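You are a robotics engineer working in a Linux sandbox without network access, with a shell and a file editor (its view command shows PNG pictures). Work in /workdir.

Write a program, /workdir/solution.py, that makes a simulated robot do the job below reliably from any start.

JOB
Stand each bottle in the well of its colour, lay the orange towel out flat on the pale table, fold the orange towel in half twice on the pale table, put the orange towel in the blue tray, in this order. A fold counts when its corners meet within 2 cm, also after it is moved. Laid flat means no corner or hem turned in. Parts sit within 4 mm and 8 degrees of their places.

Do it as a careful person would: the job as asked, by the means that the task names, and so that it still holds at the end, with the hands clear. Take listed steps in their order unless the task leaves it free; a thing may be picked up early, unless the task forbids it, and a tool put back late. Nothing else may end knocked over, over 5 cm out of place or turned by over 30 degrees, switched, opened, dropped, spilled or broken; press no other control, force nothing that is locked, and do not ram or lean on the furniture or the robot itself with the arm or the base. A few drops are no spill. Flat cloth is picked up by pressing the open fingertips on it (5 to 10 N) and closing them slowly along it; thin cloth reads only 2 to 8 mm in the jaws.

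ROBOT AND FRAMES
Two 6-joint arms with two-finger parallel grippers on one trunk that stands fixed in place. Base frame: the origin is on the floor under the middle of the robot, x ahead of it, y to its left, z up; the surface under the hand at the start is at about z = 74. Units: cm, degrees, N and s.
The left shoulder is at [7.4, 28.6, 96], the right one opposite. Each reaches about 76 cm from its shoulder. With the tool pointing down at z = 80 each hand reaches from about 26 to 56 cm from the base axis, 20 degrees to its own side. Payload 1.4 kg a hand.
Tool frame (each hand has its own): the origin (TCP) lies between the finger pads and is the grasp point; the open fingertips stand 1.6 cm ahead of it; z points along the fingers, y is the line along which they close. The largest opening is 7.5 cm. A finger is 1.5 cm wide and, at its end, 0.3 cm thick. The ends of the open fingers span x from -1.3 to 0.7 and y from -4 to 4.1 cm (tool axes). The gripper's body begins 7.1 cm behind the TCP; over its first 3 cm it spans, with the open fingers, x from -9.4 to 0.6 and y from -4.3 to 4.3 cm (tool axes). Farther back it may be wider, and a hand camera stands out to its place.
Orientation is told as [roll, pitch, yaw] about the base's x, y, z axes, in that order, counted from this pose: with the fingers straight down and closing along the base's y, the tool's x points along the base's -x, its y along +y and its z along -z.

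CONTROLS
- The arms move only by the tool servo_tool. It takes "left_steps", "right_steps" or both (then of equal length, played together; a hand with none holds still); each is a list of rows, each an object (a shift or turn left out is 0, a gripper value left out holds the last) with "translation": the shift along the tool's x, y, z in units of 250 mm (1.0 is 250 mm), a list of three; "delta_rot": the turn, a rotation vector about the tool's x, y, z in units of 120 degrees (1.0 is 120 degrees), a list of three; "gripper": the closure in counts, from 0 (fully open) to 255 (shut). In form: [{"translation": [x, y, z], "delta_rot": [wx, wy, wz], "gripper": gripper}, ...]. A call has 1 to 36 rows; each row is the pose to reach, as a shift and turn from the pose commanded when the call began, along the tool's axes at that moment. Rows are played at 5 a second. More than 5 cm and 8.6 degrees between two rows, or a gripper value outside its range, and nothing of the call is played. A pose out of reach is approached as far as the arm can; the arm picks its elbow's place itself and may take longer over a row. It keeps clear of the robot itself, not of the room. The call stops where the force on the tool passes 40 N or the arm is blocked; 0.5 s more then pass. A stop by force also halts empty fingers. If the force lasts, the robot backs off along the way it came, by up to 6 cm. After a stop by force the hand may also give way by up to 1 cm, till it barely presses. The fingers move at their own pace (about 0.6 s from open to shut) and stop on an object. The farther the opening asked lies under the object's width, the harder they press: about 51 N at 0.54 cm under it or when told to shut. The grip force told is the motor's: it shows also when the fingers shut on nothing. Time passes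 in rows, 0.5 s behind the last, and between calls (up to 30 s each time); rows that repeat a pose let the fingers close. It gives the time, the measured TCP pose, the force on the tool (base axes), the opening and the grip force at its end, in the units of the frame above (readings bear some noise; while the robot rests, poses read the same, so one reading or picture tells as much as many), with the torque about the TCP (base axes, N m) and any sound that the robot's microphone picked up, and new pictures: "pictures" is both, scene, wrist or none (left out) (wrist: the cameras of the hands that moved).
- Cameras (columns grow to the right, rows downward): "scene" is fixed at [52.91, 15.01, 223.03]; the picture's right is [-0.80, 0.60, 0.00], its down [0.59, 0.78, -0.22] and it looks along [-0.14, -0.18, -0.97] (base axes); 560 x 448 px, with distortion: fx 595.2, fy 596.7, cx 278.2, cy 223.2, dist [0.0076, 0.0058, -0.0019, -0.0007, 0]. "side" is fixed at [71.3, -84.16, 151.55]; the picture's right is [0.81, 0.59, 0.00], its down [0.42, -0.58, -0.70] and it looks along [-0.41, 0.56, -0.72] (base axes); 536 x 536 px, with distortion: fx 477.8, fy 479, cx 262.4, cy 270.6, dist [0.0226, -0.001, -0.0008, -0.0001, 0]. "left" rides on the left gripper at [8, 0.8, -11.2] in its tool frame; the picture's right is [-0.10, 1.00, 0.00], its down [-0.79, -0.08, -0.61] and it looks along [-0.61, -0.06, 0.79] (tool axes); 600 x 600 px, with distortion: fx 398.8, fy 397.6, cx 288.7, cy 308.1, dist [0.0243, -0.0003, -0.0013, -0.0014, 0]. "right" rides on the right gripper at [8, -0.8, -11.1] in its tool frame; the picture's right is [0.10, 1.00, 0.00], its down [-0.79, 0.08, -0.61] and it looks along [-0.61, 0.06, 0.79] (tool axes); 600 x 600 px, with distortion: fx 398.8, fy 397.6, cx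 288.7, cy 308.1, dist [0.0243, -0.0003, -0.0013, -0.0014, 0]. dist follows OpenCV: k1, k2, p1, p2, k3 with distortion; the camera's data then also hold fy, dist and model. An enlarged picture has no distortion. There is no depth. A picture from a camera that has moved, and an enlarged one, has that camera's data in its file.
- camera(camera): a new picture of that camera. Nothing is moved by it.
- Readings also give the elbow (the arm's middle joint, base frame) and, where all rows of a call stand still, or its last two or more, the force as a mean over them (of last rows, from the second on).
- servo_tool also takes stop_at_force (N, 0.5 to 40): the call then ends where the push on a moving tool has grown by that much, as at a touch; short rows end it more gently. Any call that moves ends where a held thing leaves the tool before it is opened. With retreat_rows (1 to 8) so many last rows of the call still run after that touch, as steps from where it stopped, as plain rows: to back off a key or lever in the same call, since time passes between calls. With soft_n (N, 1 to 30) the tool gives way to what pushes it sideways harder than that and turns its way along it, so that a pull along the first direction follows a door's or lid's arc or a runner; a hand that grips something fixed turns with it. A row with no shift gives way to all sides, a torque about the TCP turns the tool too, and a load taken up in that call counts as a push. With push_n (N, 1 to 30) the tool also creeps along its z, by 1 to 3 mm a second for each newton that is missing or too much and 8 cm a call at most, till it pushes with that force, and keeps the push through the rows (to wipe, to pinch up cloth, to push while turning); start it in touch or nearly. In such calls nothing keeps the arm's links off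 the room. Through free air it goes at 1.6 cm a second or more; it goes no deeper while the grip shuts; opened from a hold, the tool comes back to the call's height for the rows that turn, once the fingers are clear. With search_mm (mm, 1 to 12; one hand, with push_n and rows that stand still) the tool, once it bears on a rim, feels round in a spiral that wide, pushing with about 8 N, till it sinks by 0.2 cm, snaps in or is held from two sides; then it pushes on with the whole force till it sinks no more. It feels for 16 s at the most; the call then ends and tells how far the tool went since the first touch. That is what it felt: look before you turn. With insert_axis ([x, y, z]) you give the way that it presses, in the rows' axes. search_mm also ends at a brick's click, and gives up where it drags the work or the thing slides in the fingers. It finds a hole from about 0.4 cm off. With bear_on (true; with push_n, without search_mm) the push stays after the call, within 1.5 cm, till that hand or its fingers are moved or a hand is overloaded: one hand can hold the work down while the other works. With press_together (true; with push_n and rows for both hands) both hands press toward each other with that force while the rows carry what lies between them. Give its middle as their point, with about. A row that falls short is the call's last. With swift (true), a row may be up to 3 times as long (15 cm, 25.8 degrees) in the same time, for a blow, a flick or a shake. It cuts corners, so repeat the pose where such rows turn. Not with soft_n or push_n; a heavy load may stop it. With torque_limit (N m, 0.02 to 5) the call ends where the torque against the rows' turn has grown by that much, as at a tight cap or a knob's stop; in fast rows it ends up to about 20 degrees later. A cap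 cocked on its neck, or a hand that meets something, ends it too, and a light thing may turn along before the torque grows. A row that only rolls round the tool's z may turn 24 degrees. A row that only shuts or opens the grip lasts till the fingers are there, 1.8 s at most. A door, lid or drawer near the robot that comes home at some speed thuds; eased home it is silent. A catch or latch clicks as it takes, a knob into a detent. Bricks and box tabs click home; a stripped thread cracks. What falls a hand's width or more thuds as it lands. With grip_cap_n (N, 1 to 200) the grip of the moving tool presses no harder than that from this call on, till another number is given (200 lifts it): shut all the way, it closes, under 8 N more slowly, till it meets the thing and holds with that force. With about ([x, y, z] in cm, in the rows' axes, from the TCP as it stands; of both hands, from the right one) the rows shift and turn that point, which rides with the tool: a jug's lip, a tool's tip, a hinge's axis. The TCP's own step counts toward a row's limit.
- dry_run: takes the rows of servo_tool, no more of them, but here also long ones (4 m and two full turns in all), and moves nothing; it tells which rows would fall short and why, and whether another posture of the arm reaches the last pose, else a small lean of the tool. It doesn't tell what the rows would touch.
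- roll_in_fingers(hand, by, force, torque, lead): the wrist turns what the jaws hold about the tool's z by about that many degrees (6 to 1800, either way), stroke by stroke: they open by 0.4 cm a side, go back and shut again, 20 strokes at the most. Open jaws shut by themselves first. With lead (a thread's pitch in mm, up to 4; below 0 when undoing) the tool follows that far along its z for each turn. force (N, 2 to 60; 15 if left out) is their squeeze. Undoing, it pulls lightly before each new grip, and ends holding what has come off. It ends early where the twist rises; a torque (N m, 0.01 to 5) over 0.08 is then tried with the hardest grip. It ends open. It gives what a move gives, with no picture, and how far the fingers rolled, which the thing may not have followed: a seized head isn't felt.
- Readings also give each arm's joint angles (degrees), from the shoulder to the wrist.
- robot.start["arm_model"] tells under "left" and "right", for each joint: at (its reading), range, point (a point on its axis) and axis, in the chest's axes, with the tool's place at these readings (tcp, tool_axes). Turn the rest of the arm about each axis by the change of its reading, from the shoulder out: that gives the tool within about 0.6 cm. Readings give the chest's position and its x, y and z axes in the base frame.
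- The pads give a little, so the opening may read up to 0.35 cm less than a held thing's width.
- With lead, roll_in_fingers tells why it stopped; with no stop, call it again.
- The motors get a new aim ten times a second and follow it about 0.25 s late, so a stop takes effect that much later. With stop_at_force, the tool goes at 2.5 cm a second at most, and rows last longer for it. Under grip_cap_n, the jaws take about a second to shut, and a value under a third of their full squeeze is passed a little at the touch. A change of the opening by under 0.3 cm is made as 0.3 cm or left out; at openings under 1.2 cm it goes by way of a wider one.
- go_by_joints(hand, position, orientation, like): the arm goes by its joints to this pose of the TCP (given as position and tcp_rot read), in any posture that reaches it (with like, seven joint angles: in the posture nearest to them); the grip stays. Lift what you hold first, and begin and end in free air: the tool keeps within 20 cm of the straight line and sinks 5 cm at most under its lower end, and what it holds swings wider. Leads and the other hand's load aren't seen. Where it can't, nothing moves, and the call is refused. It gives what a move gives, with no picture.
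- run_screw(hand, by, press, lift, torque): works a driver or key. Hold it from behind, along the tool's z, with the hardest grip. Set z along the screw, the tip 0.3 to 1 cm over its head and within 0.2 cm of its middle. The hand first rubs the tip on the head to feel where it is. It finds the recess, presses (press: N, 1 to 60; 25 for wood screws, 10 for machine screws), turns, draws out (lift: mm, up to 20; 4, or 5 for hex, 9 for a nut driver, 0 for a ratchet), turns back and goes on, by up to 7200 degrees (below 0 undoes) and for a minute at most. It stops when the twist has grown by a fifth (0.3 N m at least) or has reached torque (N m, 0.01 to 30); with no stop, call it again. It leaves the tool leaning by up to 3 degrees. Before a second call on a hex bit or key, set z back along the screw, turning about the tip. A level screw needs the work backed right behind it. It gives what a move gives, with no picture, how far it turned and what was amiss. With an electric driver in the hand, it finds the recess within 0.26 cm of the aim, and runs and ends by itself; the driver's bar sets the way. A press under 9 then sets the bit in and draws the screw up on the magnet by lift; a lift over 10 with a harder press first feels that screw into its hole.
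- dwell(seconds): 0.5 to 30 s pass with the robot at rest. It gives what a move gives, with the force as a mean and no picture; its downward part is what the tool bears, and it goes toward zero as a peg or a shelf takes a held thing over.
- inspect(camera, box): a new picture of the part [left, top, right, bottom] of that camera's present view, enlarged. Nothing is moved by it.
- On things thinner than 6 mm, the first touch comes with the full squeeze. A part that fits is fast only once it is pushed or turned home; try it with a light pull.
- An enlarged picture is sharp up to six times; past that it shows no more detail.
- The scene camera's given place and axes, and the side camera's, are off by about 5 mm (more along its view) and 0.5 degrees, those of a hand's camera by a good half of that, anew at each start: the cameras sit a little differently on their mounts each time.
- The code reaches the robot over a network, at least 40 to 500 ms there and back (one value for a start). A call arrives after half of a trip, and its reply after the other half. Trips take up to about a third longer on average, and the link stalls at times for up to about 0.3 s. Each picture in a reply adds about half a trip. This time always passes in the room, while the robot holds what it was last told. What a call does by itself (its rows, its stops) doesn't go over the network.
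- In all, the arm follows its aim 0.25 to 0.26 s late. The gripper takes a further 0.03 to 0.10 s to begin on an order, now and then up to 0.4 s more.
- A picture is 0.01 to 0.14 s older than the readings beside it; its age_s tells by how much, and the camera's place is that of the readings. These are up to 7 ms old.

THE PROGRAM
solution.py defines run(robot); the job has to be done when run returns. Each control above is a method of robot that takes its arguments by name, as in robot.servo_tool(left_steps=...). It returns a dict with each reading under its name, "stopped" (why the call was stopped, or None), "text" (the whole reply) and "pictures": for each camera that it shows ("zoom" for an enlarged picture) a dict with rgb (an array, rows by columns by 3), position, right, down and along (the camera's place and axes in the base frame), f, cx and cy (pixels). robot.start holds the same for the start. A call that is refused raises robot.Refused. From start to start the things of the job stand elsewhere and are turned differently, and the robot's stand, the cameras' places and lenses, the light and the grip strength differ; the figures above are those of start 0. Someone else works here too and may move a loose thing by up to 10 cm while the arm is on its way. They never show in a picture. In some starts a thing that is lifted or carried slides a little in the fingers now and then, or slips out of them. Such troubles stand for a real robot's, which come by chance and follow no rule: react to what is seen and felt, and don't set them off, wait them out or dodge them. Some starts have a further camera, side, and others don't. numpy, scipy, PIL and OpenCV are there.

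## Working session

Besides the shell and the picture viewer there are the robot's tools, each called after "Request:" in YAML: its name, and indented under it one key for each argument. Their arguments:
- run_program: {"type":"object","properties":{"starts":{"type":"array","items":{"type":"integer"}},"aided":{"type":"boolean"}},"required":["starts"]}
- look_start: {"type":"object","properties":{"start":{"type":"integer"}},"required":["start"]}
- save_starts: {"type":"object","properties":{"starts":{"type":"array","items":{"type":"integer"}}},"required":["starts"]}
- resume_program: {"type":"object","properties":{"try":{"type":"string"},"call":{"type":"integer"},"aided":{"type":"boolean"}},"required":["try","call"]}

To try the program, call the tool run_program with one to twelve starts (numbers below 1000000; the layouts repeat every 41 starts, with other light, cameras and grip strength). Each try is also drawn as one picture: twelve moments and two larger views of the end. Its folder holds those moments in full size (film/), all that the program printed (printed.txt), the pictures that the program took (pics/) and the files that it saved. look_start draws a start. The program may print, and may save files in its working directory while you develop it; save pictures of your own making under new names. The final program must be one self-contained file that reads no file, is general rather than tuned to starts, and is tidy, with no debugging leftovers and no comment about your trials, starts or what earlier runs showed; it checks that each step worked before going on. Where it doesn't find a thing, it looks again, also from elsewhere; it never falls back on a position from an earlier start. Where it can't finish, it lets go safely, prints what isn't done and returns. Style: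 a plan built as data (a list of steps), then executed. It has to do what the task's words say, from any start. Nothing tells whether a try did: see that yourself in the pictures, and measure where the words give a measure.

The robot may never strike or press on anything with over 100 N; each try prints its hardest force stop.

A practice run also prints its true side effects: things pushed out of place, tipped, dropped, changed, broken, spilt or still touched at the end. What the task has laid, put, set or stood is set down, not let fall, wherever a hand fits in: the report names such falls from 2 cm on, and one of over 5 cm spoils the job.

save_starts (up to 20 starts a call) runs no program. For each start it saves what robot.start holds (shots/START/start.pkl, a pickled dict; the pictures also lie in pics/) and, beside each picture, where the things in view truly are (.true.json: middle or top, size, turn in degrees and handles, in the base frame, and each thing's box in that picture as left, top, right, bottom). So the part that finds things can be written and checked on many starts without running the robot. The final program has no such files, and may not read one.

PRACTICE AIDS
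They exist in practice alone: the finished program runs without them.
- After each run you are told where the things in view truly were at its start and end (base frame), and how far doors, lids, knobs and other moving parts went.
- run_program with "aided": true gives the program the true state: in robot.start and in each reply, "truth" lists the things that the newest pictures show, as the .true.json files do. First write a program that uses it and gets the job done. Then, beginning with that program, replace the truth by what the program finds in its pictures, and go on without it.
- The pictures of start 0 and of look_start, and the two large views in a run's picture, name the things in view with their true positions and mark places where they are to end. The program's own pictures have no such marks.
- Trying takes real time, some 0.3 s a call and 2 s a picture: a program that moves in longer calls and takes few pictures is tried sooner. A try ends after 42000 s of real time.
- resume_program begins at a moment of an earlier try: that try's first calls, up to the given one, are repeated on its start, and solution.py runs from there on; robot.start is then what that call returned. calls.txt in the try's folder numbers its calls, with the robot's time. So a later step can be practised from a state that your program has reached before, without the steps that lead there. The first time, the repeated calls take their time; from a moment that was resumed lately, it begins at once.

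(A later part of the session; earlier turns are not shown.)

```bash
cd /workdir && grep -l "no place to put" runs/0[5-8]*/log.txt | head; grep -l "does not go into" runs/0[5-8]*/log.txt | head; cat dev/r1.py | head -30; sed -n '/^\[43 /,/^\[62 /p' runs/089_start59/log.txt | grep " mv " | cut -c1-200
```

```text
runs/089_start59/log.txt
runs/072_start2/log.txt
runs/078_start12/log.txt
runs/081_start21/log.txt
runs/085_start61/log.txt
runs/085_start70/log.txt
runs/089_start59/log.txt
# regression of find_bottle on saved scene views
import sys,time,re; sys.path.insert(0,'/workdir/dev')
from v import views
from sol import *
import sol
for run in sys.argv[1:]:
    V=views(run);room=Room();log=open(f'/workdir/runs/{run}/log.txt').read()
    ns=sorted({int(m) for m in re.findall(r'\[(\d+) \d+s\] bottle ',log)})
    out=[]
    for v in V:
        if v.name!='scene': continue
        if room.wall is None and v.rgb.shape[0]>0 and v.n>=ns[0]-3:
            try: room.wall=find_wall(v)
            except Exception as e: print(e)
        if v.n not in ns: continue
        try: room.holder=find_holder(v)
        except Trouble as e: out.append(f'{v.n} {e}');continue
        room.board=find_board(v,room.holder)
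        ht=np.array(v.truth['white bottle holder']['centre']);off=room.holder.pose.p-ht;off[2]=0
        o=f'{v.n}:'
        for c in COLOURS:
            t=v.truth.get(c+' treatment bottle')
            try:
                b=find_bottle(room,c,v);e=norm((placed(b,4*UP)-off-t['centre'])[:2]) if t else -1
                tr=t and t['centre'][2]>77
                o+=' %s%s%.1f%s'%(c[0],'S' if stands(b) else 'L',e,'' if (tr==stands(b) and e<0.8) else '!!')
            except Trouble as e: o+=' %s-?'%c[0]
        out.append(o)
    print(run,len(out));print('\n'.join('   '+o for o in out[:8]))
[44 84s]    mv l tip [28.32 10.92 77.75] err [-0.08 -0.07  0.15] 0.31 F [-0.8  0.7  0.8] w 5.0   
[45 86s]    mv l tip [28.31 10.94 77.7 ] err [-0.07 -0.05  0.1 ] 0.12 F [ 0.5 -0.2 -0.2] w 2.72 {'grip_cap_n': 40}  
[46 88s]    mv l tip [28.32 10.77 89.03] err [-0.07 -0.22  0.13] 0.22 F [-0.4  1.1 -2.4] w 2.72   
[47 89s]    mv l tip [35.58 33.01 88.93] err [-0.05 -0.1   0.04] 0.25 F [ 0.6  0.3 -1.7] w 2.72   
[49 91s]    mv l tip [35.34 32.85 82.71] err [-0.04 -0.02  0.02] 0.13 F [0.3 0.3 1.1] w 2.72   
[51 93s]    mv l tip [35.38 32.88 82.2 ] err [-0.04  0.02  0.01] 0.2 F [-1.1 -0.1  0.3] w 2.72   
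[52 94s]    mv l tip [35.37 32.81 80.7 ] err [-0.03 -0.06  0.06] 0.16 F [-0.5  0.2  0.5] w 2.72   
[53 95s]    mv l tip [35.1  32.77 79.89] err [-0.29 -0.07  0.85] 0.69 F [-2.4  5.5 27.2] w 2.72   
[54 96s]    mv l tip [35.35 32.76 80.15] err [-0.04 -0.08  0.42] 0.71 F [-2.2  3.2 12.6] w 2.72   
[55 97s]    mv l tip [35.37 32.76 87.94] err [ 0.01 -0.09 -0.07] 0.4 F [-2.1 -0.6 -1.1] w 2.72   
[56 103s]    mv l tip [ 22.45  28.31 143.89] err [ 0.27  0.   -0.02] 0.52 F [-0.6 -0.1 -1.6] w 2.72   
[56 103s]    mv r tip [ -4.93 -53.61  97.94] err [ 0.05 -0.04 -0.09] 0.32 F [ 0.5  1.1 -0.5] w 0.0   
[58 106s]    mv r tip [ 22.76 -49.86  97.92] err [ 0.05  0.06 -0.11] 0.06 F [-1.5  0.2  0.3] w 0.0   
[60 110s]    mv r tip [ -5.01 -53.64  97.81] err [-0.03 -0.08 -0.22] 0.24 F [-0.2 -0.5 -1.2] w 0.0   
[63 116s]    mv r tip [ 22.77 -49.92  98.12] err [0.05 0.   0.09] 0.19 F [-0.4  1.4 -1.7] w 0.0   
[65 120s]    mv r tip [ -4.94 -53.62  97.97] err [ 0.04 -0.06 -0.06] 0.22 F [ 0.9  3.  -1.9] w 0.0   
[68 126s]    mv r tip [ 22.63 -49.91  97.94] err [-0.08  0.01 -0.09] 0.2 F [-1.2  0.4 -1. ] w 0.0   
[70 130s]    mv r tip [ -5.05 -53.48  98.07] err [-0.06  0.09  0.04] 0.22 F [0.5 0.8 1.6] w 0.0   
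[72 138s]    mv l tip [26.36 25.02 88.92] err [ 0.18 -0.08  0.03] 0.34 F [ 1.2 -1.2  0.2] w 5.0   ['heard: thud, thud']
[74 140s]    mv l tip [26.08 24.96 78.5 ] err [ 0.1  -0.04  0.01] 0.27 F [0.1 0.5 1.2] w 5.0   
[75 142s]    mv l tip [26.01 24.94 78.47] err [ 0.04 -0.05 -0.03] 0.26 F [ 0.   0.  -0.5] w 2.79 {'grip_cap_n': 40}  
[76 143s]    mv l tip [25.68 24.89 88.67] err [-0.3  -0.1  -0.23] 0.39 F [ 0.1  1.  -1.9] w 2.79   
[77 145s]    mv l tip [35.38 28.23 88.85] err [-0.01 -0.03 -0.05] 0.44 F [-2.8 -1.1 -1.3] w 2.79   
[79 147s]    mv l tip [35.26 28.14 82.6 ] err [-0.01 -0.06  0.11] 0.28 F [-0.3  0.1  1.5] w 2.79   
[81 148s]    mv l tip [35.26 28.05 82.02] err [-0.01 -0.09  0.04] 0.19 F [-1.9  0.1 -0.1] w 2.79   
[82 150s]    mv l tip [35.25 28.12 80.58] err [-0.   -0.03  0.12] 0.2 F [ 0.1 -0.4  0.9] w 2.79   
[83 151s]    mv l tip [35.24 28.11 78.89] err [ 0.   -0.05  0.05] 0.21 F [-0.5  0.2  4.1] w 2.79   
[84 152s]    mv l tip [35.25 28.1  78.89] err [ 0.01 -0.04  0.05] 0.25 F [-0.6 -0.6  1.4] w 3.91 {'grip_cap_n': 200}  
[85 153s]    mv l tip [35.07 28.22 83.29] err [-0.15  0.08 -0.05] 0.28 F [ 0.4 -0.9 -2. ] w 3.91   
[86 154s]    mv l tip [34.97 28.07 87.81] err [-0.24 -0.07 -0.19] 0.26 F [ 0.  -0.2 -2.2] w 3.91   
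[88 159s]    mv l tip [19.6  14.13 88.96] err [0.04 0.03 0.03] 0.28 F [-2.8  1.5 -0.5] w 5.0   
[90 161s]    mv l tip [19.5  13.77 74.62] err [ 0.04 -0.15 -0.03] 0.25 F [ 0.1 -0.5  0.9] w 5.0   
[91 163s]    mv l tip [19.53 13.81 74.62] err [ 0.08 -0.11 -0.03] 0.18 F [ 1.5 -0.6  1.9] w 2.72 {'grip_cap_n': 40}  
[92 165s]    mv l tip [19.64 14.04 88.76] err [ 0.18  0.1  -0.16] 0.65 F [ 0.8  0.8 -2.4] w 2.72   
[93 168s]    mv l tip [25.92  1.99 88.92] err [-0.07 -0.12 -0.01] 0.38 F [-1.4  4.1 -1. ] w 2.72   
[94 170s]    mv l tip [25.76  2.8  76.54] err [-0.12  0.71  0.7 ] 1.75 F [-0.7 -2.4  6.3] w 2.75   
[95 171s]    mv l tip [25.76  3.06 75.45] err [-0.    0.23  0.32] 1.01 F [-0.8 -3.   9.2] w 2.75   
[96 172s]    mv l tip [25.75  3.04 75.48] err [-0.01  0.2   0.17] 1.0 F [-0.1 -1.8  8.9] w 2.72   
[97 173s]    mv l tip [25.93  2.12 74.74] err [ 0.15 -0.67 -0.54] 1.74 F [0.  1.2 0.8] w 3.94 {'grip_cap_n': 200}  
[98 174s]    mv l tip [26.01  2.18 78.82] err [ 0.25 -0.62 -0.96] 1.7 F [ 0.1 -0.2 -0.5] w 3.94   
[99 175s]    mv l tip [26.08  2.22 88.07] err [0.07 0.04 0.07] 0.11 F [ 0.6 -0.9 -1.8] w 3.94   
[100 179s]    mv l tip [25.9   2.83 89.57] err [-0.09  0.03  0.2 ] 0.58 F [ 2.5 -1.4  1.3] w 5.03   
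[101 180s]    mv l tip [25.98  2.85 78.72] err [-0.02  0.05  0.31] 0.43 F [ 0.7 -0.3  0.9] w 5.03   
[103 182s]    mv l tip [25.4   4.22 75.62] err [ 0.25 -0.5   0.69] 1.67 F [-2.9  1.5  6.8] w 5.03   
[104 184s]    mv l tip [25.2   4.12 75.64] err [-0.17 -0.1   0.02] 0.76 F [-0.4 -1.   4.6] w 2.72 {'grip_cap_n': 40}  
[105 186s]    mv l tip [24.69  5.3  88.81] err [-0.4   0.54 -0.55] 2.06 F [ 1.   0.3 -1.4] w 2.72   
[106 190s]    mv l tip [38.62  2.9  89.34] err [ 0.17 -0.36  0.  ] 0.73 F [-0.6  3.8  0.4] w 2.72   
[107 191s]    mv l tip [38.51  2.62 79.7 ] err [ 0.6  -0.36  1.31] 2.83 F [-0.8  0.   7.1] w 2.72   
[108 192s]    mv l tip [38.83  2.66 79.59] err [0.24 0.01 1.03] 3.03 F [-2.7 -0.2 11.4] w 2.72   
[109 193s]    mv l tip [38.7   2.63 79.73] err [ 0.15 -0.    0.2 ] 1.7 F [ 1.7 -2.3  2.8] w 2.72   
[110 194s]    mv l tip [38.06  2.48 78.53] err [-0.36 -0.13 -0.95] 2.45 F [-0.8  2.7  1.5] w 3.91 {'grip_cap_n': 200}  
[111 195s]    mv l tip [38.4   2.75 82.98] err [-0.    0.13 -0.99] 2.51 F [ 0.3 -1.4 -1.7] w 3.91   
[112 196s]    mv l tip [38.38  2.6  87.96] err [-0.02 -0.17 -0.04] 0.27 F [-0.1 -0.6 -0.6] w 3.91   
[113 199s]    mv l tip [37.87  2.9  88.8 ] err [-0.04 -0.06 -0.1 ] 0.49 F [ 1.7 -2.  -0.2] w 5.03   
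[115 201s]    mv l tip [39.27  3.09 77.67] err [-0.16 -0.15  0.08] 0.48 F [-2.3  3.5  1.4] w 5.03   
[116 203s]    mv l tip [39.24  3.08 77.45] err [-0.18 -0.18 -0.15] 0.22 F [-0.5  0.2  0.2] w 2.72 {'grip_cap_n': 40}  
[117 204s]    mv l tip [39.34  3.06 88.71] err [-0.09 -0.19 -0.2 ] 0.36 F [-1.2  1.6 -0.4] w 2.72   
[118 206s]    mv l tip [34.33 13.26 88.59] err [-0.22 -0.31 -0.32] 0.36 F [ 2.4 -1.7 -0.1] w 2.72   
[120 208s]    mv l tip [34.96 13.52 82.56] err [0.   0.07 0.06] 0.3 F [-0.1  0.5  0.3] w 2.72   
[122 209s]    mv l tip [34.97 13.53 82.1 ] err [0.06 0.11 0.05] 0.43 F [-1.6  1.  -0.1] w 2.72   
[123 211s]    mv l tip [34.96 13.55 80.58] err [0.07 0.15 0.1 ] 0.41 F [ 0.  -1.7 -0.8] w 2.72   
[124 212s]    mv l tip [34.94 13.52 79.09] err [0.08 0.13 0.21] 0.38 F [ 0.8 -0.3  0.3] w 2.72   
[125 213s]    mv l tip [34.91 13.54 79.04] err [0.06 0.15 0.16] 0.37 F [-1.   0.   0.7] w 3.91 {'grip_cap_n': 200}  
[126 214s]    mv l tip [34.84 13.56 83.25] err [-0.    0.16 -0.12] 0.38 F [ 0.7  0.1 -2.5] w 3.91   
[127 215s]    mv l tip [34.82 13.57 88.07] err [-0.01  0.17  0.07] 0.39 F [ 0.7 -0.9 -1.2] w 3.91   
[129 220s]    mv l tip [ 30.78  23.5  103.24] err [0.16 0.1  0.12] 0.33 F [-0.7 -0.2 -0.7] w 3.91   
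[131 223s]    mv l tip [ 22.4   10.26 103.33] err [-0.01 -0.21  0.21] 0.3 F [0.7 0.1 1.3] w 3.91   
[133 229s]    mv l tip [ 22.26  28.22 143.85] err [ 0.09 -0.08 -0.07] 0.44 F [0.6 0.3 0.5] w 3.91   
[134 232s]    mv r tip [ 29.93 -38.78 103.16] err [-0.05 -0.06  0.04] 0.28 F [0.8 0.8 0.2] w 0.0   
[136 235s]    mv r tip [ 30.64 -23.47 103.06] err [-0.   -0.08 -0.06] 0.22 F [-1.2  0.3 -1.1] w 0.0   
[138 238s]    mv r tip [ 22.32 -10.3  103.16] err [-0.08  0.15  0.04] 0.26 F [ 0.3 -1.   0.5] w 0.0   
[140 243s]    mv r tip [ 22.86 -49.85  98.01] err [ 0.15  0.06 -0.02] 0.18 F [-0.3  0.5 -1.2] w 0.0   
[141 248s]    mv l tip [31.53 38.49 89.13] err [-0.14  0.08  0.23] 0.47 F [ 2.8 -0.1  0.8] w 5.03   
[143 250s]    mv l tip [31.49 38.5  89.06] err [-0.17  0.1   0.16] 0.42 F [0.5 1.  0.6] w 3.91 {'grip_cap_n': 200}  
[143 250s]    mv r tip [ 22.86 -49.86  98.02] err [ 0.15  0.05 -0.01] 0.18 F [ 0.   0.5 -0.3] w 3.91 {'grip_cap_n': 200}  
[144 253s]    mv r tip [ -4.81 -53.62  97.93] err [ 0.18 -0.05 -0.1 ] 0.33 F [-0.5  0.   0.5] w 3.91   
[146 257s]    mv r tip [ 22.8  -49.83  97.93] err [ 0.09  0.09 -0.1 ] 0.15 F [ 0.7 -2.   1.4] w 3.91   
[148 260s]    mv r tip [ -4.85 -53.71  98.  ] err [ 0.13 -0.14 -0.03] 0.19 F [ 1.6  0.9 -1.4] w 3.91   
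[150 265s]    mv l tip [ 30.49  23.65 103.18] err [-0.14  0.26  0.06] 0.09 F [-0.9  0.8 -1.6] w 3.91   
[152 269s]    mv l tip [ 22.4   10.41 103.37] err [ 0.   -0.06  0.25] 0.44 F [ 0.6 -0.2  0.2] w 3.91   
[154 275s]    mv l tip [ 22.24  28.26 144.18] err [ 0.08 -0.04  0.25] 0.5 F [1.3 1.  0.9] w 3.91   
[155 278s]    mv r tip [ 29.96 -38.57 103.01] err [-0.01  0.15 -0.11] 0.29 F [-1.  -0.3 -0.3] w 3.91   
[157 281s]    mv r tip [ 30.68 -23.21 103.04] err [ 0.05  0.18 -0.08] 0.31 F [ 0.9  0.1 -0.4] w 3.91   
[159 284s]    mv r tip [ 22.51 -10.39 103.13] err [0.11 0.06 0.01] 0.3 F [0.6 0.3 0.9] w 3.91   
[161 289s]    mv r tip [ 22.64 -49.94  98.  ] err [-0.07 -0.02 -0.03] 0.17 F [ 1.6 -1.6  1.5] w 3.91   
[162 295s]    mv l tip [35.45 13.52 89.  ] err [0.12 0.16 0.1 ] 0.55 F [-2.7  1.  -0.6] w 3.91   
[164 296s]    mv l tip [35.46 13.53 89.02] err [0.14 0.17 0.13] 0.55 F [-1.9  1.  -0.6] w 3.91 {'grip_cap_n': 200}  
[164 296s]    mv r tip [ 22.64 -49.91  97.97] err [-0.07  0.01 -0.06] 0.23 F [-0.3 -1.   0.2] w 3.91 {'grip_cap_n': 200}  
[165 302s]    mv l tip [ 22.37  28.25 144.  ] err [ 0.2  -0.05  0.07] 0.25 F [-1.   0.5  0.8] w 3.91   
[165 302s]    mv r tip [  6.09 -56.02  98.01] err [ 0.1  -0.02 -0.02] 0.2 F [ 0.6 -1.3  1. ] w 3.91   
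[167 309s]    mv l tip [ 30.76  23.52 103.31] err [0.13 0.12 0.19] 0.36 F [-1.5 -1.3 -1.4] w 3.91   
[169 312s]    mv l tip [31.23  7.99 89.12] err [0.21 0.14 0.22] 0.43 F [-0.4  0.4  0.3] w 5.03   
[171 314s]    mv l tip [31.35  7.85 75.1 ] err [ 0.22 -0.2   0.45] 1.02 F [-0.9 -1.   7.4] w 5.0   
[172 316s]    mv l tip [31.3   8.11 75.09] err [-0.03  0.24 -0.01] 0.61 F [ 2.3 -1.   8.3] w 2.72 {'grip_cap_n': 40}  
[173 318s]    mv l tip [31.01  8.3  88.33] err [-0.11  0.22 -0.57] 0.98 F [-0.4  0.4 -1.7] w 2.72   
[174 322s]    mv l tip [35.78  6.42 89.14] err [-0.   -0.04  0.24] 0.6 F [-1.8  1.4 -0.6] w 2.72   
[175 324s]    mv l tip [35.69  6.24 76.53] err [-0.01 -0.08  0.25] 0.36 F [-1.7  2.8  0.3] w 2.72   
[176 325s]    mv l tip [35.78  6.28 75.43] err [ 0.09 -0.05  0.38] 0.41 F [-0.8  0.1 -0.8] w 2.72   
[177 326s]    mv l tip [35.79  6.42 74.94] err [0.11 0.06 1.26] 0.82 F [-5.6  0.8 24. ] w 2.72   
[178 327s]    mv l tip [35.82  6.35 75.13] err [ 0.14 -0.01  0.67] 0.86 F [ 0.  -1.4 10. ] w 2.72   
[179 329s]    mv l tip [35.8   6.38 75.09] err [0.14 0.01 0.62] 0.78 F [-0.3 -1.6  8.1] w 3.94 {'grip_cap_n': 200}  
[180 330s]    mv l tip [35.77  6.39 79.05] err [0.11 0.01 0.09] 0.78 F [ 0.8 -0.3 -1.1] w 3.94   
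[181 331s]    mv l tip [35.59  6.4  88.33] err [-0.06  0.03  0.34] 0.76 F [ 1.3 -0.7 -1.7] w 3.94   
[182 338s]    mv l tip [35.13  6.08 89.54] err [-0.04 -0.03  0.17] 0.16 F [-0.9  0.9 -0.6] w 5.03   
[183 339s]    mv l tip [35.4   5.99 78.7 ] err [ 0.22 -0.13  0.28] 0.45 F [-1.3 -0.1  1.8] w 5.03   
[185 341s]    mv l tip [37.26  6.9  75.63] err [0.2  0.11 0.7 ] 1.01 F [-3.2  0.8  8.4] w 5.03   
[186 343s]    mv l tip [37.53  6.77 75.64] err [ 0.26 -0.15  0.01] 0.63 F [-2.3 -0.7  7.8] w 2.72 {'grip_cap_n': 40}  
[187 344s]    mv l tip [37.17  6.89 88.88] err [ 0.15  0.12 -0.49] 0.66 F [ 0.7 -0.4 -2.2] w 2.72   
[188 347s]    mv l tip [40.62  2.53 89.38] err [-0.11 -0.02  0.03] 0.36 F [-3.9  0.8 -0.8] w 2.72   
[189 349s]    mv l tip [41.21  2.98 78.57] err [-0.08 -0.07 -0.01] 0.4 F [-4.   0.2  0.9] w 2.72   
[190 350s]    mv l tip [41.2   2.93 77.56] err [-0.08 -0.12  0.08] 0.36 F [-3.8  0.8  0.6] w 2.72   
[191 351s]    mv l tip [41.18  2.88 76.43] err [-0.09 -0.17  0.14] 0.41 F [-0.4  0.5  1.1] w 2.72   
[192 352s]    mv l tip [41.23  2.86 76.39] err [-0.03 -0.2   0.1 ] 0.14 F [-2.   0.5  0.5] w 3.91 {'grip_cap_n': 200}  
[193 353s]    mv l tip [41.29  2.86 80.66] err [ 0.03 -0.2  -0.13] 0.1 F [ 0.7 -0.5 -0.8] w 3.91   
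[194 354s]    mv l tip [41.15  3.03 87.7 ] err [-0.09 -0.02 -0.3 ] 0.25 F [ 0.8 -0.6 -0.9] w 3.91   
[195 360s]    mv l tip [40.81  2.87 88.94] err [-0.11 -0.05  0.04] 0.38 F [-0.4  0.2 -0.6] w 5.03   
[197 362s]    mv l tip [41.44  3.42 77.82] err [-0.11 -0.1   0.22] 0.65 F [ 1.  -1.6  0.3] w 5.03   
[198 364s]    mv l tip [41.45  3.38 77.7 ] err [-0.08 -0.16  0.1 ] 0.39 F [ 1.7 -0.7  1.1] w 2.79 {'grip_cap_n': 40}  
[199 366s]    mv l tip [41.61  3.4  88.66] err [ 0.07 -0.14 -0.24] 0.32 F [-1.5  1.2 -1.5] w 2.79   
[200 368s]    mv l tip [35.16 23.24 88.94] err [-0.17 -0.03  0.04] 0.42 F [-2.   1.5 -1.6] w 2.79   
[202 370s]    mv l tip [35.08 22.87 82.84] err [-0.06 -0.17  0.2 ] 0.38 F [-0.2  0.1 -0.3] w 2.79   
[204 371s]    mv l tip [35.11 22.92 82.13] err [-0.13 -0.19  0.03] 0.34 F [ 2.6 -0.4 -1.9] w 2.79   
[205 372s]    mv l tip [35.16 22.94 82.13] err [-0.15 -0.2   0.03] 0.39 F [-0.7  0.4 -1.6] w 2.79   
[206 373s]    mv l tip [35.15 22.96 80.61] err [-0.15 -0.18  0.  ] 0.41 F [-0.5 -0.1  0. ] w 2.79   
[207 374s]    mv l tip [35.21 22.92 79.25] err [-0.08 -0.23  0.11] 0.47 F [-0.5  0.3  1.3] w 2.79   
[208 376s]    mv l tip [35.26 22.94 79.28] err [-0.02 -0.2   0.14] 0.51 F [-0.9  0.6  0.7] w 3.91 {'grip_cap_n': 200}  
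[209 377s]    mv l tip [35.19 23.06 83.57] err [-0.07 -0.08 -0.08] 0.38 F [ 0.1 -1.5 -1.2] w 3.91   
[210 378s]    mv l tip [35.09 23.05 87.86] err [-0.15 -0.09 -0.14] 0.42 F [-0.9  0.  -1.4] w 3.91   
[212 380s]    mv l tip [21.39 34.35 88.83] err [-0.13 -0.26 -0.1 ] 0.56 F [ 1.7 -1.5  0.1] w 5.0   
[214 382s]    mv l tip [21.07 34.44 74.61] err [-0.14 -0.19 -0.05] 0.39 F [-0.7 -0.1  1.9] w 5.0   
[215 384s]    mv l tip [21.13 34.46 74.61] err [-0.07 -0.17 -0.04] 0.49 F [-0.1  0.2  0.3] w 2.75 {'grip_cap_n': 40}  
< truncated lines 168-365 >
... F [-0.2  0.3  0.9] w 4.96   
[538 1018s]    mv l tip [46.73 33.83 77.57] err [-0.08  0.12 -0.03] 0.6 F [-0.1 -0.3  0.8] w 2.75 {'grip_cap_n': 40}  
[539 1019s]    mv l tip [46.68 33.73 88.72] err [-0.14  0.02 -0.19] 0.84 F [ 1.2  0.5 -2.5] w 2.75   
[540 1021s]    mv l tip [35.65 33.61 88.83] err [-0.06  0.19 -0.08] 0.49 F [ 2.7  0.8 -0.2] w 2.75   
[542 1023s]    mv l tip [35.34 33.75 82.5 ] err [-0.11  0.15 -0.03] 0.15 F [-1.  -0.8 -0.1] w 2.75   
[544 1024s]    mv l tip [35.42 33.68 81.9 ] err [-0.1   0.21 -0.11] 0.36 F [-0.3  0.9  0. ] w 2.75   
[545 1026s]    mv l tip [35.42 33.63 80.38] err [-0.09  0.18 -0.09] 0.35 F [-0.1 -0.3  0.3] w 2.75   
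[546 1027s]    mv l tip [35.35 33.56 78.92] err [-0.15  0.13 -0.  ] 0.32 F [-1.9 -1.   6.2] w 2.75   
[547 1028s]    mv l tip [35.34 33.47 78.94] err [-0.15  0.04  0.01] 0.47 F [-1.5  0.   1.9] w 3.94 {'grip_cap_n': 200}  
[548 1029s]    mv l tip [35.28 33.47 83.27] err [-0.19  0.05 -0.16] 0.42 F [-0.6 -0.2 -1.3] w 3.94   
[549 1030s]    mv l tip [35.38 33.57 87.86] err [-0.09  0.15 -0.14] 0.39 F [-0.3 -0.4 -0.5] w 3.94   
[551 1035s]    mv l tip [ 30.65  23.59 103.05] err [ 0.03  0.22 -0.07] 0.52 F [-1.   1.1 -2.1] w 3.94   
[553 1038s]    mv l tip [ 22.25  10.76 103.16] err [-0.12  0.33  0.04] 0.57 F [-0.3  0.1 -0.6] w 3.94   
[555 1044s]    mv l tip [ 22.68  28.91 143.74] err [ 0.46  0.53 -0.14] 0.63 F [ 0.3 -0.6 -0.8] w 3.94   
[556 1046s]    mv r tip [ 30.05 -38.73 103.26] err [ 0.08 -0.02  0.14] 0.28 F [ 1.2 -0.1 -0.2] w 3.91   
[558 1049s]    mv r tip [ 30.62 -23.25 103.28] err [-0.01  0.13  0.16] 0.59 F [-1.7 -0.4 -1.4] w 3.91   
[560 1052s]    mv r tip [ 22.26 -10.5  103.29] err [-0.13 -0.05  0.17] 0.2 F [0.9 0.1 1.2] w 3.91   
[562 1053s]    mv l tip [ 22.57  28.92 143.85] err [-0.1   0.01  0.09] 0.17 F [ 0.1 -0.5 -0.3] w 3.94 {'grip_cap_n': 200}  
[562 1053s]    mv r tip [ 22.26 -10.5  103.29] err [-0.13 -0.05  0.17] 0.2 F [-0.9 -0.3 -0.1] w 3.91 {'grip_cap_n': 200}  
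[563 1058s]    mv r tip [ -4.95 -53.64  98.27] err [ 0.04 -0.08  0.24] 0.36 F [ 1.   1.7 -1.6] w 3.91   
[567 1066s]    mv l tip [ 30.62  23.29 103.1 ] err [-0.03 -0.11 -0.01] 0.67 F [-1.6  1.3 -2.3] w 3.94   
[569 1069s]    mv l tip [ 22.24  10.53 103.17] err [-0.16  0.08  0.06] 0.58 F [ 0.1  0.7 -0.1] w 3.94   
[571 1075s]    mv l tip [ 21.79  28.31 143.77] err [-0.37  0.02 -0.16] 0.24 F [ 1.  -1.3  0.9] w 3.94   
[572 1079s]    mv r tip [ 29.92 -38.67 103.36] err [-0.05  0.04  0.24] 0.4 F [-0.4 -0.1 -0.7] w 3.91   
[574 1081s]    mv r tip [ 30.67 -23.36 103.44] err [0.04 0.02 0.32] 0.47 F [0.9 0.2 0.7] w 3.91   
[576 1084s]    mv r tip [ 22.34 -10.37 103.39] err [-0.06  0.08  0.27] 0.28 F [-0.4 -0.6  0. ] w 3.91   
[578 1089s]    mv r tip [ 22.76 -49.74  98.22] err [0.05 0.17 0.19] 0.38 F [ 0.6 -0.6 -0.2] w 3.91   
[579 1094s]    mv l tip [ 30.6   23.37 103.36] err [-0.04 -0.03  0.24] 0.44 F [2.1 0.2 0.7] w 3.94   
[581 1096s]    mv l tip [ 22.25  10.44 103.25] err [-0.15 -0.02  0.13] 0.37 F [ 0.4 -0.2 -0.9] w 3.94   
[583 1102s]    mv l tip [ 22.11  28.41 143.91] err [-0.07  0.1  -0.01] 0.05 F [ 0.6 -0.3  0. ] w 3.94   
[584 1105s]    mv r tip [ 30.16 -38.72 103.19] err [ 0.19 -0.01  0.07] 0.22 F [ 0.4  0.8 -0.9] w 3.91   
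[586 1107s]    mv r tip [ 30.77 -23.36 103.23] err [0.13 0.02 0.11] 0.37 F [-0.4 -0.5 -0.6] w 3.91   
[588 1110s]    mv r tip [ 22.39 -10.46 103.41] err [-0.   -0.01  0.29] 0.44 F [-0.1 -1.3 -0.4] w 3.91   
[590 1111s]    mv l tip [ 22.06  28.43 143.96] err [-0.11  0.12  0.03] 0.08 F [ 0.5 -0.5  0.7] w 3.94 {'grip_cap_n': 200}  
[590 1111s]    mv r tip [ 22.39 -10.46 103.41] err [-0.   -0.01  0.29] 0.44 F [-0.6 -0.1  0. ] w 3.91 {'grip_cap_n': 200}  
[591 1117s]    mv r tip [ -4.99 -53.6   98.16] err [ 0.   -0.04  0.13] 0.35 F [ 0.8  1.7 -2.2] w 3.91   
[595 1125s]    mv l tip [ 30.4   23.36 103.26] err [-0.24 -0.03  0.14] 0.53 F [-0.9  0.7 -1.7] w 3.94   
[597 1127s]    mv l tip [ 22.3   10.43 103.18] err [-0.11 -0.03  0.07] 0.59 F [-0.3 -0.1  0.1] w 3.94   
[599 1134s]    mv l tip [ 22.09  28.42 143.77] err [-0.08  0.11 -0.15] 0.21 F [1.2 0.8 0.9] w 3.94   
[600 1137s]    mv r tip [ 30.07 -38.73 103.14] err [ 0.1  -0.01  0.02] 0.29 F [ 0.5 -1.5  1.8] w 3.91   
[602 1140s]    mv r tip [ 30.64 -23.39 103.34] err [-0.   -0.01  0.22] 0.31 F [-0.3 -0.3 -1. ] w 3.91   
[604 1142s]    mv r tip [ 22.47 -10.37 103.46] err [0.08 0.07 0.34] 0.49 F [-0.2 -0.2 -0.4] w 3.91   
[606 1147s]    mv r tip [ 22.5  -49.78  97.89] err [-0.21  0.14 -0.14] 0.29 F [-0.8  0.9 -1.4] w 3.91   
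[607 1152s]    mv l tip [ 30.48  23.21 103.32] err [-0.17 -0.18  0.2 ] 0.71 F [ 0.1 -0.2  0.4] w 3.94   
[609 1154s]    mv l tip [ 22.38  10.41 103.26] err [-0.03 -0.04  0.15] 0.58 F [-0.7  0.7 -0.3] w 3.94   
[611 1161s]    mv l tip [ 22.05  28.2  143.66] err [-0.11 -0.09 -0.27] 0.12 F [-0.3 -2.4 -0.2] w 3.94   
[612 1163s]    mv r tip [ 29.99 -38.62 103.25] err [0.02 0.09 0.13] 0.46 F [ 2.2 -0.8  2.8] w 3.91   
[614 1166s]    mv r tip [ 30.69 -23.45 103.23] err [ 0.06 -0.07  0.11] 0.63 F [1.1 0.3 0.8] w 3.91   
[616 1168s]    mv r tip [ 22.4  -10.44 103.34] err [0.01 0.   0.22] 0.63 F [-0.9  0.  -1. ] w 3.91   
[618 1170s]    mv l tip [ 21.82  28.23 143.84] err [-0.32 -0.05 -0.11] 0.17 F [-1.1 -0.7 -2.1] w 3.94 {'grip_cap_n': 200}  
[618 1170s]    mv r tip [ 22.4  -10.43 103.34] err [0.01 0.01 0.22] 0.63 F [-0.1 -0.5 -1.1] w 3.91 {'grip_cap_n': 200}  
[619 1175s]    mv r tip [ -4.9  -53.67  98.34] err [ 0.09 -0.11  0.31] 0.4 F [-0.7 -1.9  1.2] w 3.91   
[623 1183s]    mv l tip [ 30.57  23.44 103.24] err [-0.07  0.05  0.13] 0.61 F [ 0.6 -0.1  0.2] w 3.94   
[625 1186s]    mv l tip [ 22.29  10.44 103.21] err [-0.12 -0.02  0.1 ] 0.49 F [-0.2 -0.1 -0.1] w 3.94   
[627 1192s]    mv l tip [ 21.86  28.39 143.63] err [-0.31  0.09 -0.29] 0.16 F [ 0.4 -0.8 -1.8] w 3.94   
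[628 1195s]    mv r tip [ 30.01 -38.55 103.13] err [0.04 0.16 0.01] 0.33 F [ 1.5 -0.6 -0.3] w 3.91   
[630 1198s]    mv r tip [ 30.69 -23.33 103.22] err [0.06 0.05 0.1 ] 0.31 F [1.3 0.1 0.5] w 3.91   
[632 1201s]    mv r tip [ 22.38 -10.43 103.29] err [-0.01  0.02  0.17] 0.34 F [ 0.5 -1.  -0.7] w 3.91   
[634 1206s]    mv r tip [ 22.72 -49.85  98.18] err [0.01 0.06 0.15] 0.2 F [ 1.  -1.7  0.9] w 3.91   
[635 1210s]    mv l tip [ 30.49  23.28 103.26] err [-0.16 -0.12  0.15] 0.71 F [-0.1 -0.5  0.9] w 3.94   
[637 1213s]    mv l tip [ 22.36  10.27 103.27] err [-0.06 -0.19  0.16] 0.68 F [ 1.2 -1.3  1.3] w 3.94   
[639 1219s]    mv l tip [ 22.03  28.54 144.01] err [-0.15  0.22  0.09] 0.17 F [ 1.  -0.2  0.7] w 3.94   
[640 1221s]    mv r tip [ 30.06 -38.63 103.28] err [0.09 0.09 0.16] 0.34 F [-1.3  0.4 -1.5] w 3.91   
[642 1224s]    mv r tip [ 30.76 -23.2  103.29] err [0.13 0.18 0.17] 0.6 F [-1.2 -0.1 -1.7] w 3.91   
[644 1226s]    mv r tip [ 22.5  -10.41 103.48] err [0.11 0.03 0.36] 0.53 F [-1.6 -0.1  0.2] w 3.91   
[646 1228s]    mv l tip [ 21.92  28.54 144.11] err [-0.25  0.22  0.18] 0.18 F [ 0.2 -0.3 -0.3] w 3.94 {'grip_cap_n': 200}  
[646 1228s]    mv r tip [ 22.5  -10.41 103.48] err [0.11 0.03 0.36] 0.53 F [-0.5 -0.2 -0.9] w 3.91 {'grip_cap_n': 200}  
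[647 1234s]    mv r tip [ -4.92 -53.43  98.15] err [0.07 0.13 0.12] 0.27 F [ 0.8  2.3 -1.7] w 3.91   
[649 1237s]    mv r tip [ 22.75 -49.8   98.06] err [0.04 0.12 0.03] 0.26 F [ 0.  -0.4 -0.1] w 3.91   
[651 1241s]    mv r tip [ -4.9  -53.54  98.15] err [0.09 0.02 0.12] 0.22 F [ 1.3  1.  -1.2] w 3.91   
[653 1247s]    mv l tip [ 30.52  23.27 103.19] err [-0.12 -0.13  0.08] 0.52 F [ 1.  -0.3  0.1] w 3.94   
[655 1250s]    mv l tip [ 22.18  10.36 103.22] err [-0.24 -0.1   0.11] 0.76 F [ 1.1 -1.3  2.1] w 3.94   
[657 1257s]    mv l tip [ 21.64  28.4  143.84] err [-0.53  0.11 -0.09] 0.38 F [ 0.4  0.8 -2.2] w 3.94   
[658 1260s]    mv r tip [ 29.97 -38.62 103.14] err [0.   0.09 0.02] 0.49 F [-0.5  0.5 -1.7] w 3.91   
[660 1263s]    mv r tip [ 30.69 -23.26 103.24] err [0.06 0.12 0.12] 0.5 F [ 0.5 -0.4  1.4] w 3.91   
[662 1265s]    mv r tip [ 22.38 -10.35 103.3 ] err [-0.01  0.09  0.18] 0.6 F [-1.3 -0.8 -1.2] w 3.91   
[664 1270s]    mv r tip [ 22.72 -49.78  98.13] err [0.01 0.13 0.1 ] 0.4 F [-0.6  1.3 -0.1] w 3.91   
[665 1275s]    mv l tip [ 31.17  23.34 103.24] err [ 0.53 -0.08  0.12] 0.29 F [-1.   0.2 -1. ] w 3.94   
[667 1277s]    mv l tip [ 22.12  10.48 103.15] err [-0.27  0.02  0.03] 0.34 F [-0.2  0.2  0.7] w 3.94   
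[669 1284s]    mv l tip [ 22.18  28.41 143.62] err [-0.01  0.1  -0.29] 0.32 F [0.1 1.8 1.1] w 3.94   
[670 1286s]    mv r tip [ 30.17 -38.61 103.05] err [ 0.2   0.1  -0.07] 0.34 F [-0.7 -0.5 -1.1] w 3.91   
[672 1288s]    mv r tip [ 30.7  -23.21 103.32] err [0.06 0.17 0.2 ] 0.41 F [ 1.8 -0.1  0.5] w 3.91   
[674 1291s]    mv r tip [ 22.41 -10.42 103.25] err [0.02 0.03 0.13] 0.36 F [ 0.1 -0.4  0. ] w 3.91   
[676 1293s]    mv l tip [ 22.15  28.35 143.68] err [-0.02  0.04 -0.24] 0.34 F [-0.4  0.2 -1.2] w 3.94 {'grip_cap_n': 200}  
[676 1293s]    mv r tip [ 22.42 -10.42 103.25] err [0.03 0.03 0.13] 0.31 F [-0.7 -0.7 -0.4] w 3.91 {'grip_cap_n': 200}  
[677 1298s]    mv r tip [ -4.71 -53.49  98.25] err [0.28 0.07 0.22] 0.48 F [ 0.4 -0.7  1.1] w 3.91   
[681 1306s]    mv l tip [ 30.52  23.65 103.22] err [-0.11  0.26  0.1 ] 0.3 F [-0.6  0.1 -1.2] w 3.94   
[683 1308s]    mv l tip [ 22.36  10.46 103.1 ] err [-0.03 -0.   -0.02] 0.31 F [ 0.4 -1.3  1.6] w 3.94   
[685 1315s]    mv l tip [ 22.26  28.14 143.9 ] err [ 0.1  -0.15 -0.03] 0.51 F [ 1.1 -0.4  0.2] w 3.94   
[686 1318s]    mv r tip [ 30.02 -38.65 103.29] err [0.05 0.06 0.17] 0.4 F [-0.1 -0.6 -0.6] w 3.91   
[688 1321s]    mv r tip [ 30.66 -23.39 103.32] err [ 0.03 -0.01  0.2 ] 0.42 F [1.5 0.4 0.3] w 3.91   
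[690 1324s]    mv r tip [ 22.45 -10.4  103.25] err [0.06 0.05 0.13] 0.51 F [-0.8 -0.4 -0.8] w 3.91   
[692 1328s]    mv r tip [ 22.7  -49.66  98.16] err [-0.01  0.26  0.13] 0.27 F [ 1.3 -2.   0.8] w 3.91   
[693 1333s]    mv l tip [ 30.63  23.41 103.07] err [-0.01  0.01 -0.05] 0.34 F [-1.   1.6 -1.3] w 3.94   
[695 1336s]    mv l tip [ 22.43  10.58 103.05] err [ 0.04  0.12 -0.07] 0.43 F [ 0.6 -0.2  0.8] w 3.94   
[697 1342s]    mv l tip [ 22.13  28.35 143.99] err [-0.05  0.05  0.07] 0.48 F [-0.8  1.1 -0.5] w 3.94   
[698 1344s]    mv r tip [ 30.12 -38.52 103.22] err [0.15 0.19 0.1 ] 0.4 F [ 0.9 -0.1 -2.4] w 3.91   
[700 1347s]    mv r tip [ 30.69 -23.31 103.24] err [0.06 0.07 0.12] 0.63 F [0.9 0.6 1.2] w 3.91   
[702 1350s]    mv r tip [ 22.49 -10.26 103.41] err [0.1  0.19 0.29] 0.33 F [-0.9 -0.2 -0.3] w 3.91   
[704 1351s]    mv l tip [ 22.03  28.33 144.03] err [-0.13  0.03  0.1 ] 0.35 F [-0.3 -0.8 -0.1] w 3.94 {'grip_cap_n': 200}  
[704 1351s]    mv r tip [ 22.48 -10.26 103.41] err [0.09 0.19 0.29] 0.33 F [ 0.  -1.3 -1.1] w 3.91 {'grip_cap_n': 200}  
[705 1356s]    mv r tip [ -4.82 -53.45  98.25] err [0.17 0.11 0.22] 0.27 F [ 0.7  1.8 -1.6] w 3.91   
[707 1360s]    mv r tip [ 22.86 -49.68  98.23] err [0.15 0.24 0.2 ] 0.11 F [ 1.7 -1.5  1.1] w 3.91   
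[709 1364s]    mv r tip [ -4.82 -53.45  98.28] err [0.18 0.11 0.25] 0.59 F [ 1.1  1.5 -1.7] w 3.91   
[711 1370s]    mv l tip [ 30.7   23.45 103.26] err [0.07 0.05 0.14] 0.17 F [-3.   0.7 -2.5] w 3.94   
[713 1373s]    mv l tip [ 22.23  10.65 102.97] err [-0.16  0.19 -0.15] 0.22 F [ 0.4 -1.7  1.2] w 3.94   
[715 1380s]    mv l tip [ 22.11  28.37 143.89] err [-0.06  0.07 -0.03] 0.55 F [ 0.5  0.4 -1.5] w 3.94   
[716 1383s]    mv r tip [ 30.12 -38.57 103.36] err [0.15 0.14 0.24] 0.49 F [ 0.3 -0.6  0.2] w 3.91   
[718 1386s]    mv r tip [ 30.76 -23.26 103.34] err [0.13 0.12 0.22] 0.55 F [ 1.1 -1.1  1.3] w 3.91   
[720 1388s]    mv r tip [ 22.48 -10.33 103.49] err [0.1  0.11 0.37] 0.65 F [ 0.6  0.5 -0.2] w 3.91   
[722 1394s]    mv r tip [ 22.89 -49.65  98.  ] err [ 0.18  0.26 -0.03] 0.52 F [ 1.9 -2.2  1. ] w 3.91   
[723 1398s]    mv l tip [ 30.51  23.41 103.19] err [-0.12  0.01  0.07] 0.16 F [ 0.7 -0.4  1.5] w 3.94   
[725 1401s]    mv l tip [ 22.43  10.47 103.27] err [0.04 0.01 0.15] 0.28 F [ 0.   0.7 -0.9] w 3.94   
[727 1407s]    mv l tip [ 22.04  28.1  143.82] err [-0.11 -0.17 -0.12] 0.33 F [-0.1  1.6 -0.5] w 3.94   
[728 1409s]    mv r tip [ 30.18 -38.65 103.3 ] err [0.21 0.06 0.18] 0.36 F [ 0.9 -1.2  0.9] w 3.91   
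[730 1412s]    mv r tip [ 30.7  -23.18 103.32] err [0.07 0.2  0.2 ] 0.69 F [ 0.6  0.3 -0.2] w 3.91   
[732 1415s]    mv r tip [ 22.51 -10.32 103.41] err [0.12 0.12 0.29] 0.49 F [-0.9 -1.3 -0.6] w 3.91   
[734 1416s]    mv l tip [ 21.94  28.17 143.9 ] err [-0.2  -0.11 -0.05] 0.26 F [-0.1 -0.8 -1.5] w 3.94 {'grip_cap_n': 200}  
[734 1416s]    mv r tip [ 22.51 -10.32 103.41] err [0.12 0.12 0.29] 0.49 F [-0.8 -0.7 -1.8] w 3.91 {'grip_cap_n': 200}  
[735 1422s]    mv r tip [ -4.67 -53.62  98.32] err [ 0.32 -0.06  0.29] 0.54 F [ 0.7  1.  -1.6] w 3.91   
[739 1429s]    mv l tip [ 30.52  23.52 103.08] err [-0.11  0.13 -0.04] 0.14 F [-1.4  0.3 -1.9] w 3.94   
[741 1432s]    mv l tip [ 22.39  10.5  103.22] err [0.   0.04 0.1 ] 0.35 F [ 0.9 -0.7  1. ] w 3.94   
[743 1438s]    mv l tip [ 22.1   28.22 143.99] err [-0.06 -0.07  0.06] 0.29 F [ 0.6 -1.6  0.5] w 3.94   
[744 1442s]    mv r tip [ 30.21 -38.42 103.14] err [0.24 0.29 0.02] 0.47 F [ 0.7  0.2 -0.9] w 3.91   
[746 1444s]    mv r tip [ 30.89 -23.13 103.29] err [0.26 0.25 0.17] 0.49 F [ 0.   0.2 -0.3] w 3.91   
[748 1447s]    mv r tip [ 22.43 -10.27 103.33] err [0.04 0.17 0.21] 0.5 F [-1.2 -0.7 -1.3] w 3.91   
[750 1452s]    mv r tip [ 22.97 -49.56  98.21] err [0.26 0.36 0.18] 0.35 F [ 0.3 -0.2  0.9] w 3.91   
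[751 1456s]    mv l tip [ 30.57  23.43 103.15] err [-0.07  0.03  0.03] 0.38 F [-0.5 -0.5  0.4] w 3.94   
[753 1459s]    mv l tip [ 22.38  10.64 103.05] err [-0.01  0.18 -0.07] 0.32 F [0.2 0.3 0.7] w 3.94   
[755 1466s]    mv l tip [ 22.19  28.1  143.9 ] err [ 0.04 -0.18 -0.04] 0.4 F [ 0.6  0.2 -0.9] w 3.94   
[756 1468s]    mv r tip [ 30.11 -38.85 103.15] err [ 0.14 -0.14  0.03] 0.34 F [-1.2  0.8 -0.8] w 3.91   
[758 1470s]    mv r tip [ 30.65 -23.55 103.21] err [ 0.02 -0.17  0.09] 0.57 F [-0.6 -0.2 -0.7] w 3.91   
[760 1473s]    mv r tip [ 22.34 -10.68 103.1 ] err [-0.06 -0.23 -0.02] 0.1 F [-0.8 -0.7 -0.7] w 3.91   
[762 1474s]    mv l tip [ 22.07  28.25 144.  ] err [-0.08 -0.04  0.05] 0.44 F [-0.8 -0.9  0. ] w 3.94 {'grip_cap_n': 200}  
[762 1474s]    mv r tip [ 22.34 -10.68 103.1 ] err [-0.06 -0.23 -0.02] 0.14 F [ 0.5 -0.1 -1.1] w 3.91 {'grip_cap_n': 200}  
[763 1480s]    mv r tip [ -4.94 -53.89  98.13] err [ 0.04 -0.33  0.1 ] 0.24 F [ 0.4  2.3 -0.8] w 3.91   
[767 1488s]    mv l tip [ 30.75  23.43 103.08] err [ 0.12  0.03 -0.04] 0.17 F [-1.6  0.1 -1.3] w 3.94   
[769 1490s]    mv l tip [ 22.42  10.5  103.09] err [ 0.02  0.04 -0.03] 0.32 F [-0.2  0.  -0.1] w 3.94   
[771 1496s]    mv l tip [ 22.29  28.51 143.84] err [ 0.1   0.19 -0.07] 0.83 F [ 0.6 -1.3 -0.5] w 3.94   
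[772 1500s]    mv r tip [ 30.04 -39.02 102.95] err [ 0.07 -0.31 -0.16] 0.41 F [-0.1  0.5 -1. ] w 3.91   
[774 1502s]    mv r tip [ 30.58 -23.61 102.94] err [-0.06 -0.23 -0.18] 0.37 F [-0.9  0.4 -0.3] w 3.91   
[776 1505s]    mv r tip [ 22.49 -10.69 103.14] err [ 0.1  -0.24  0.02] 0.38 F [ 1.2 -0.3  0.6] w 3.91   
```

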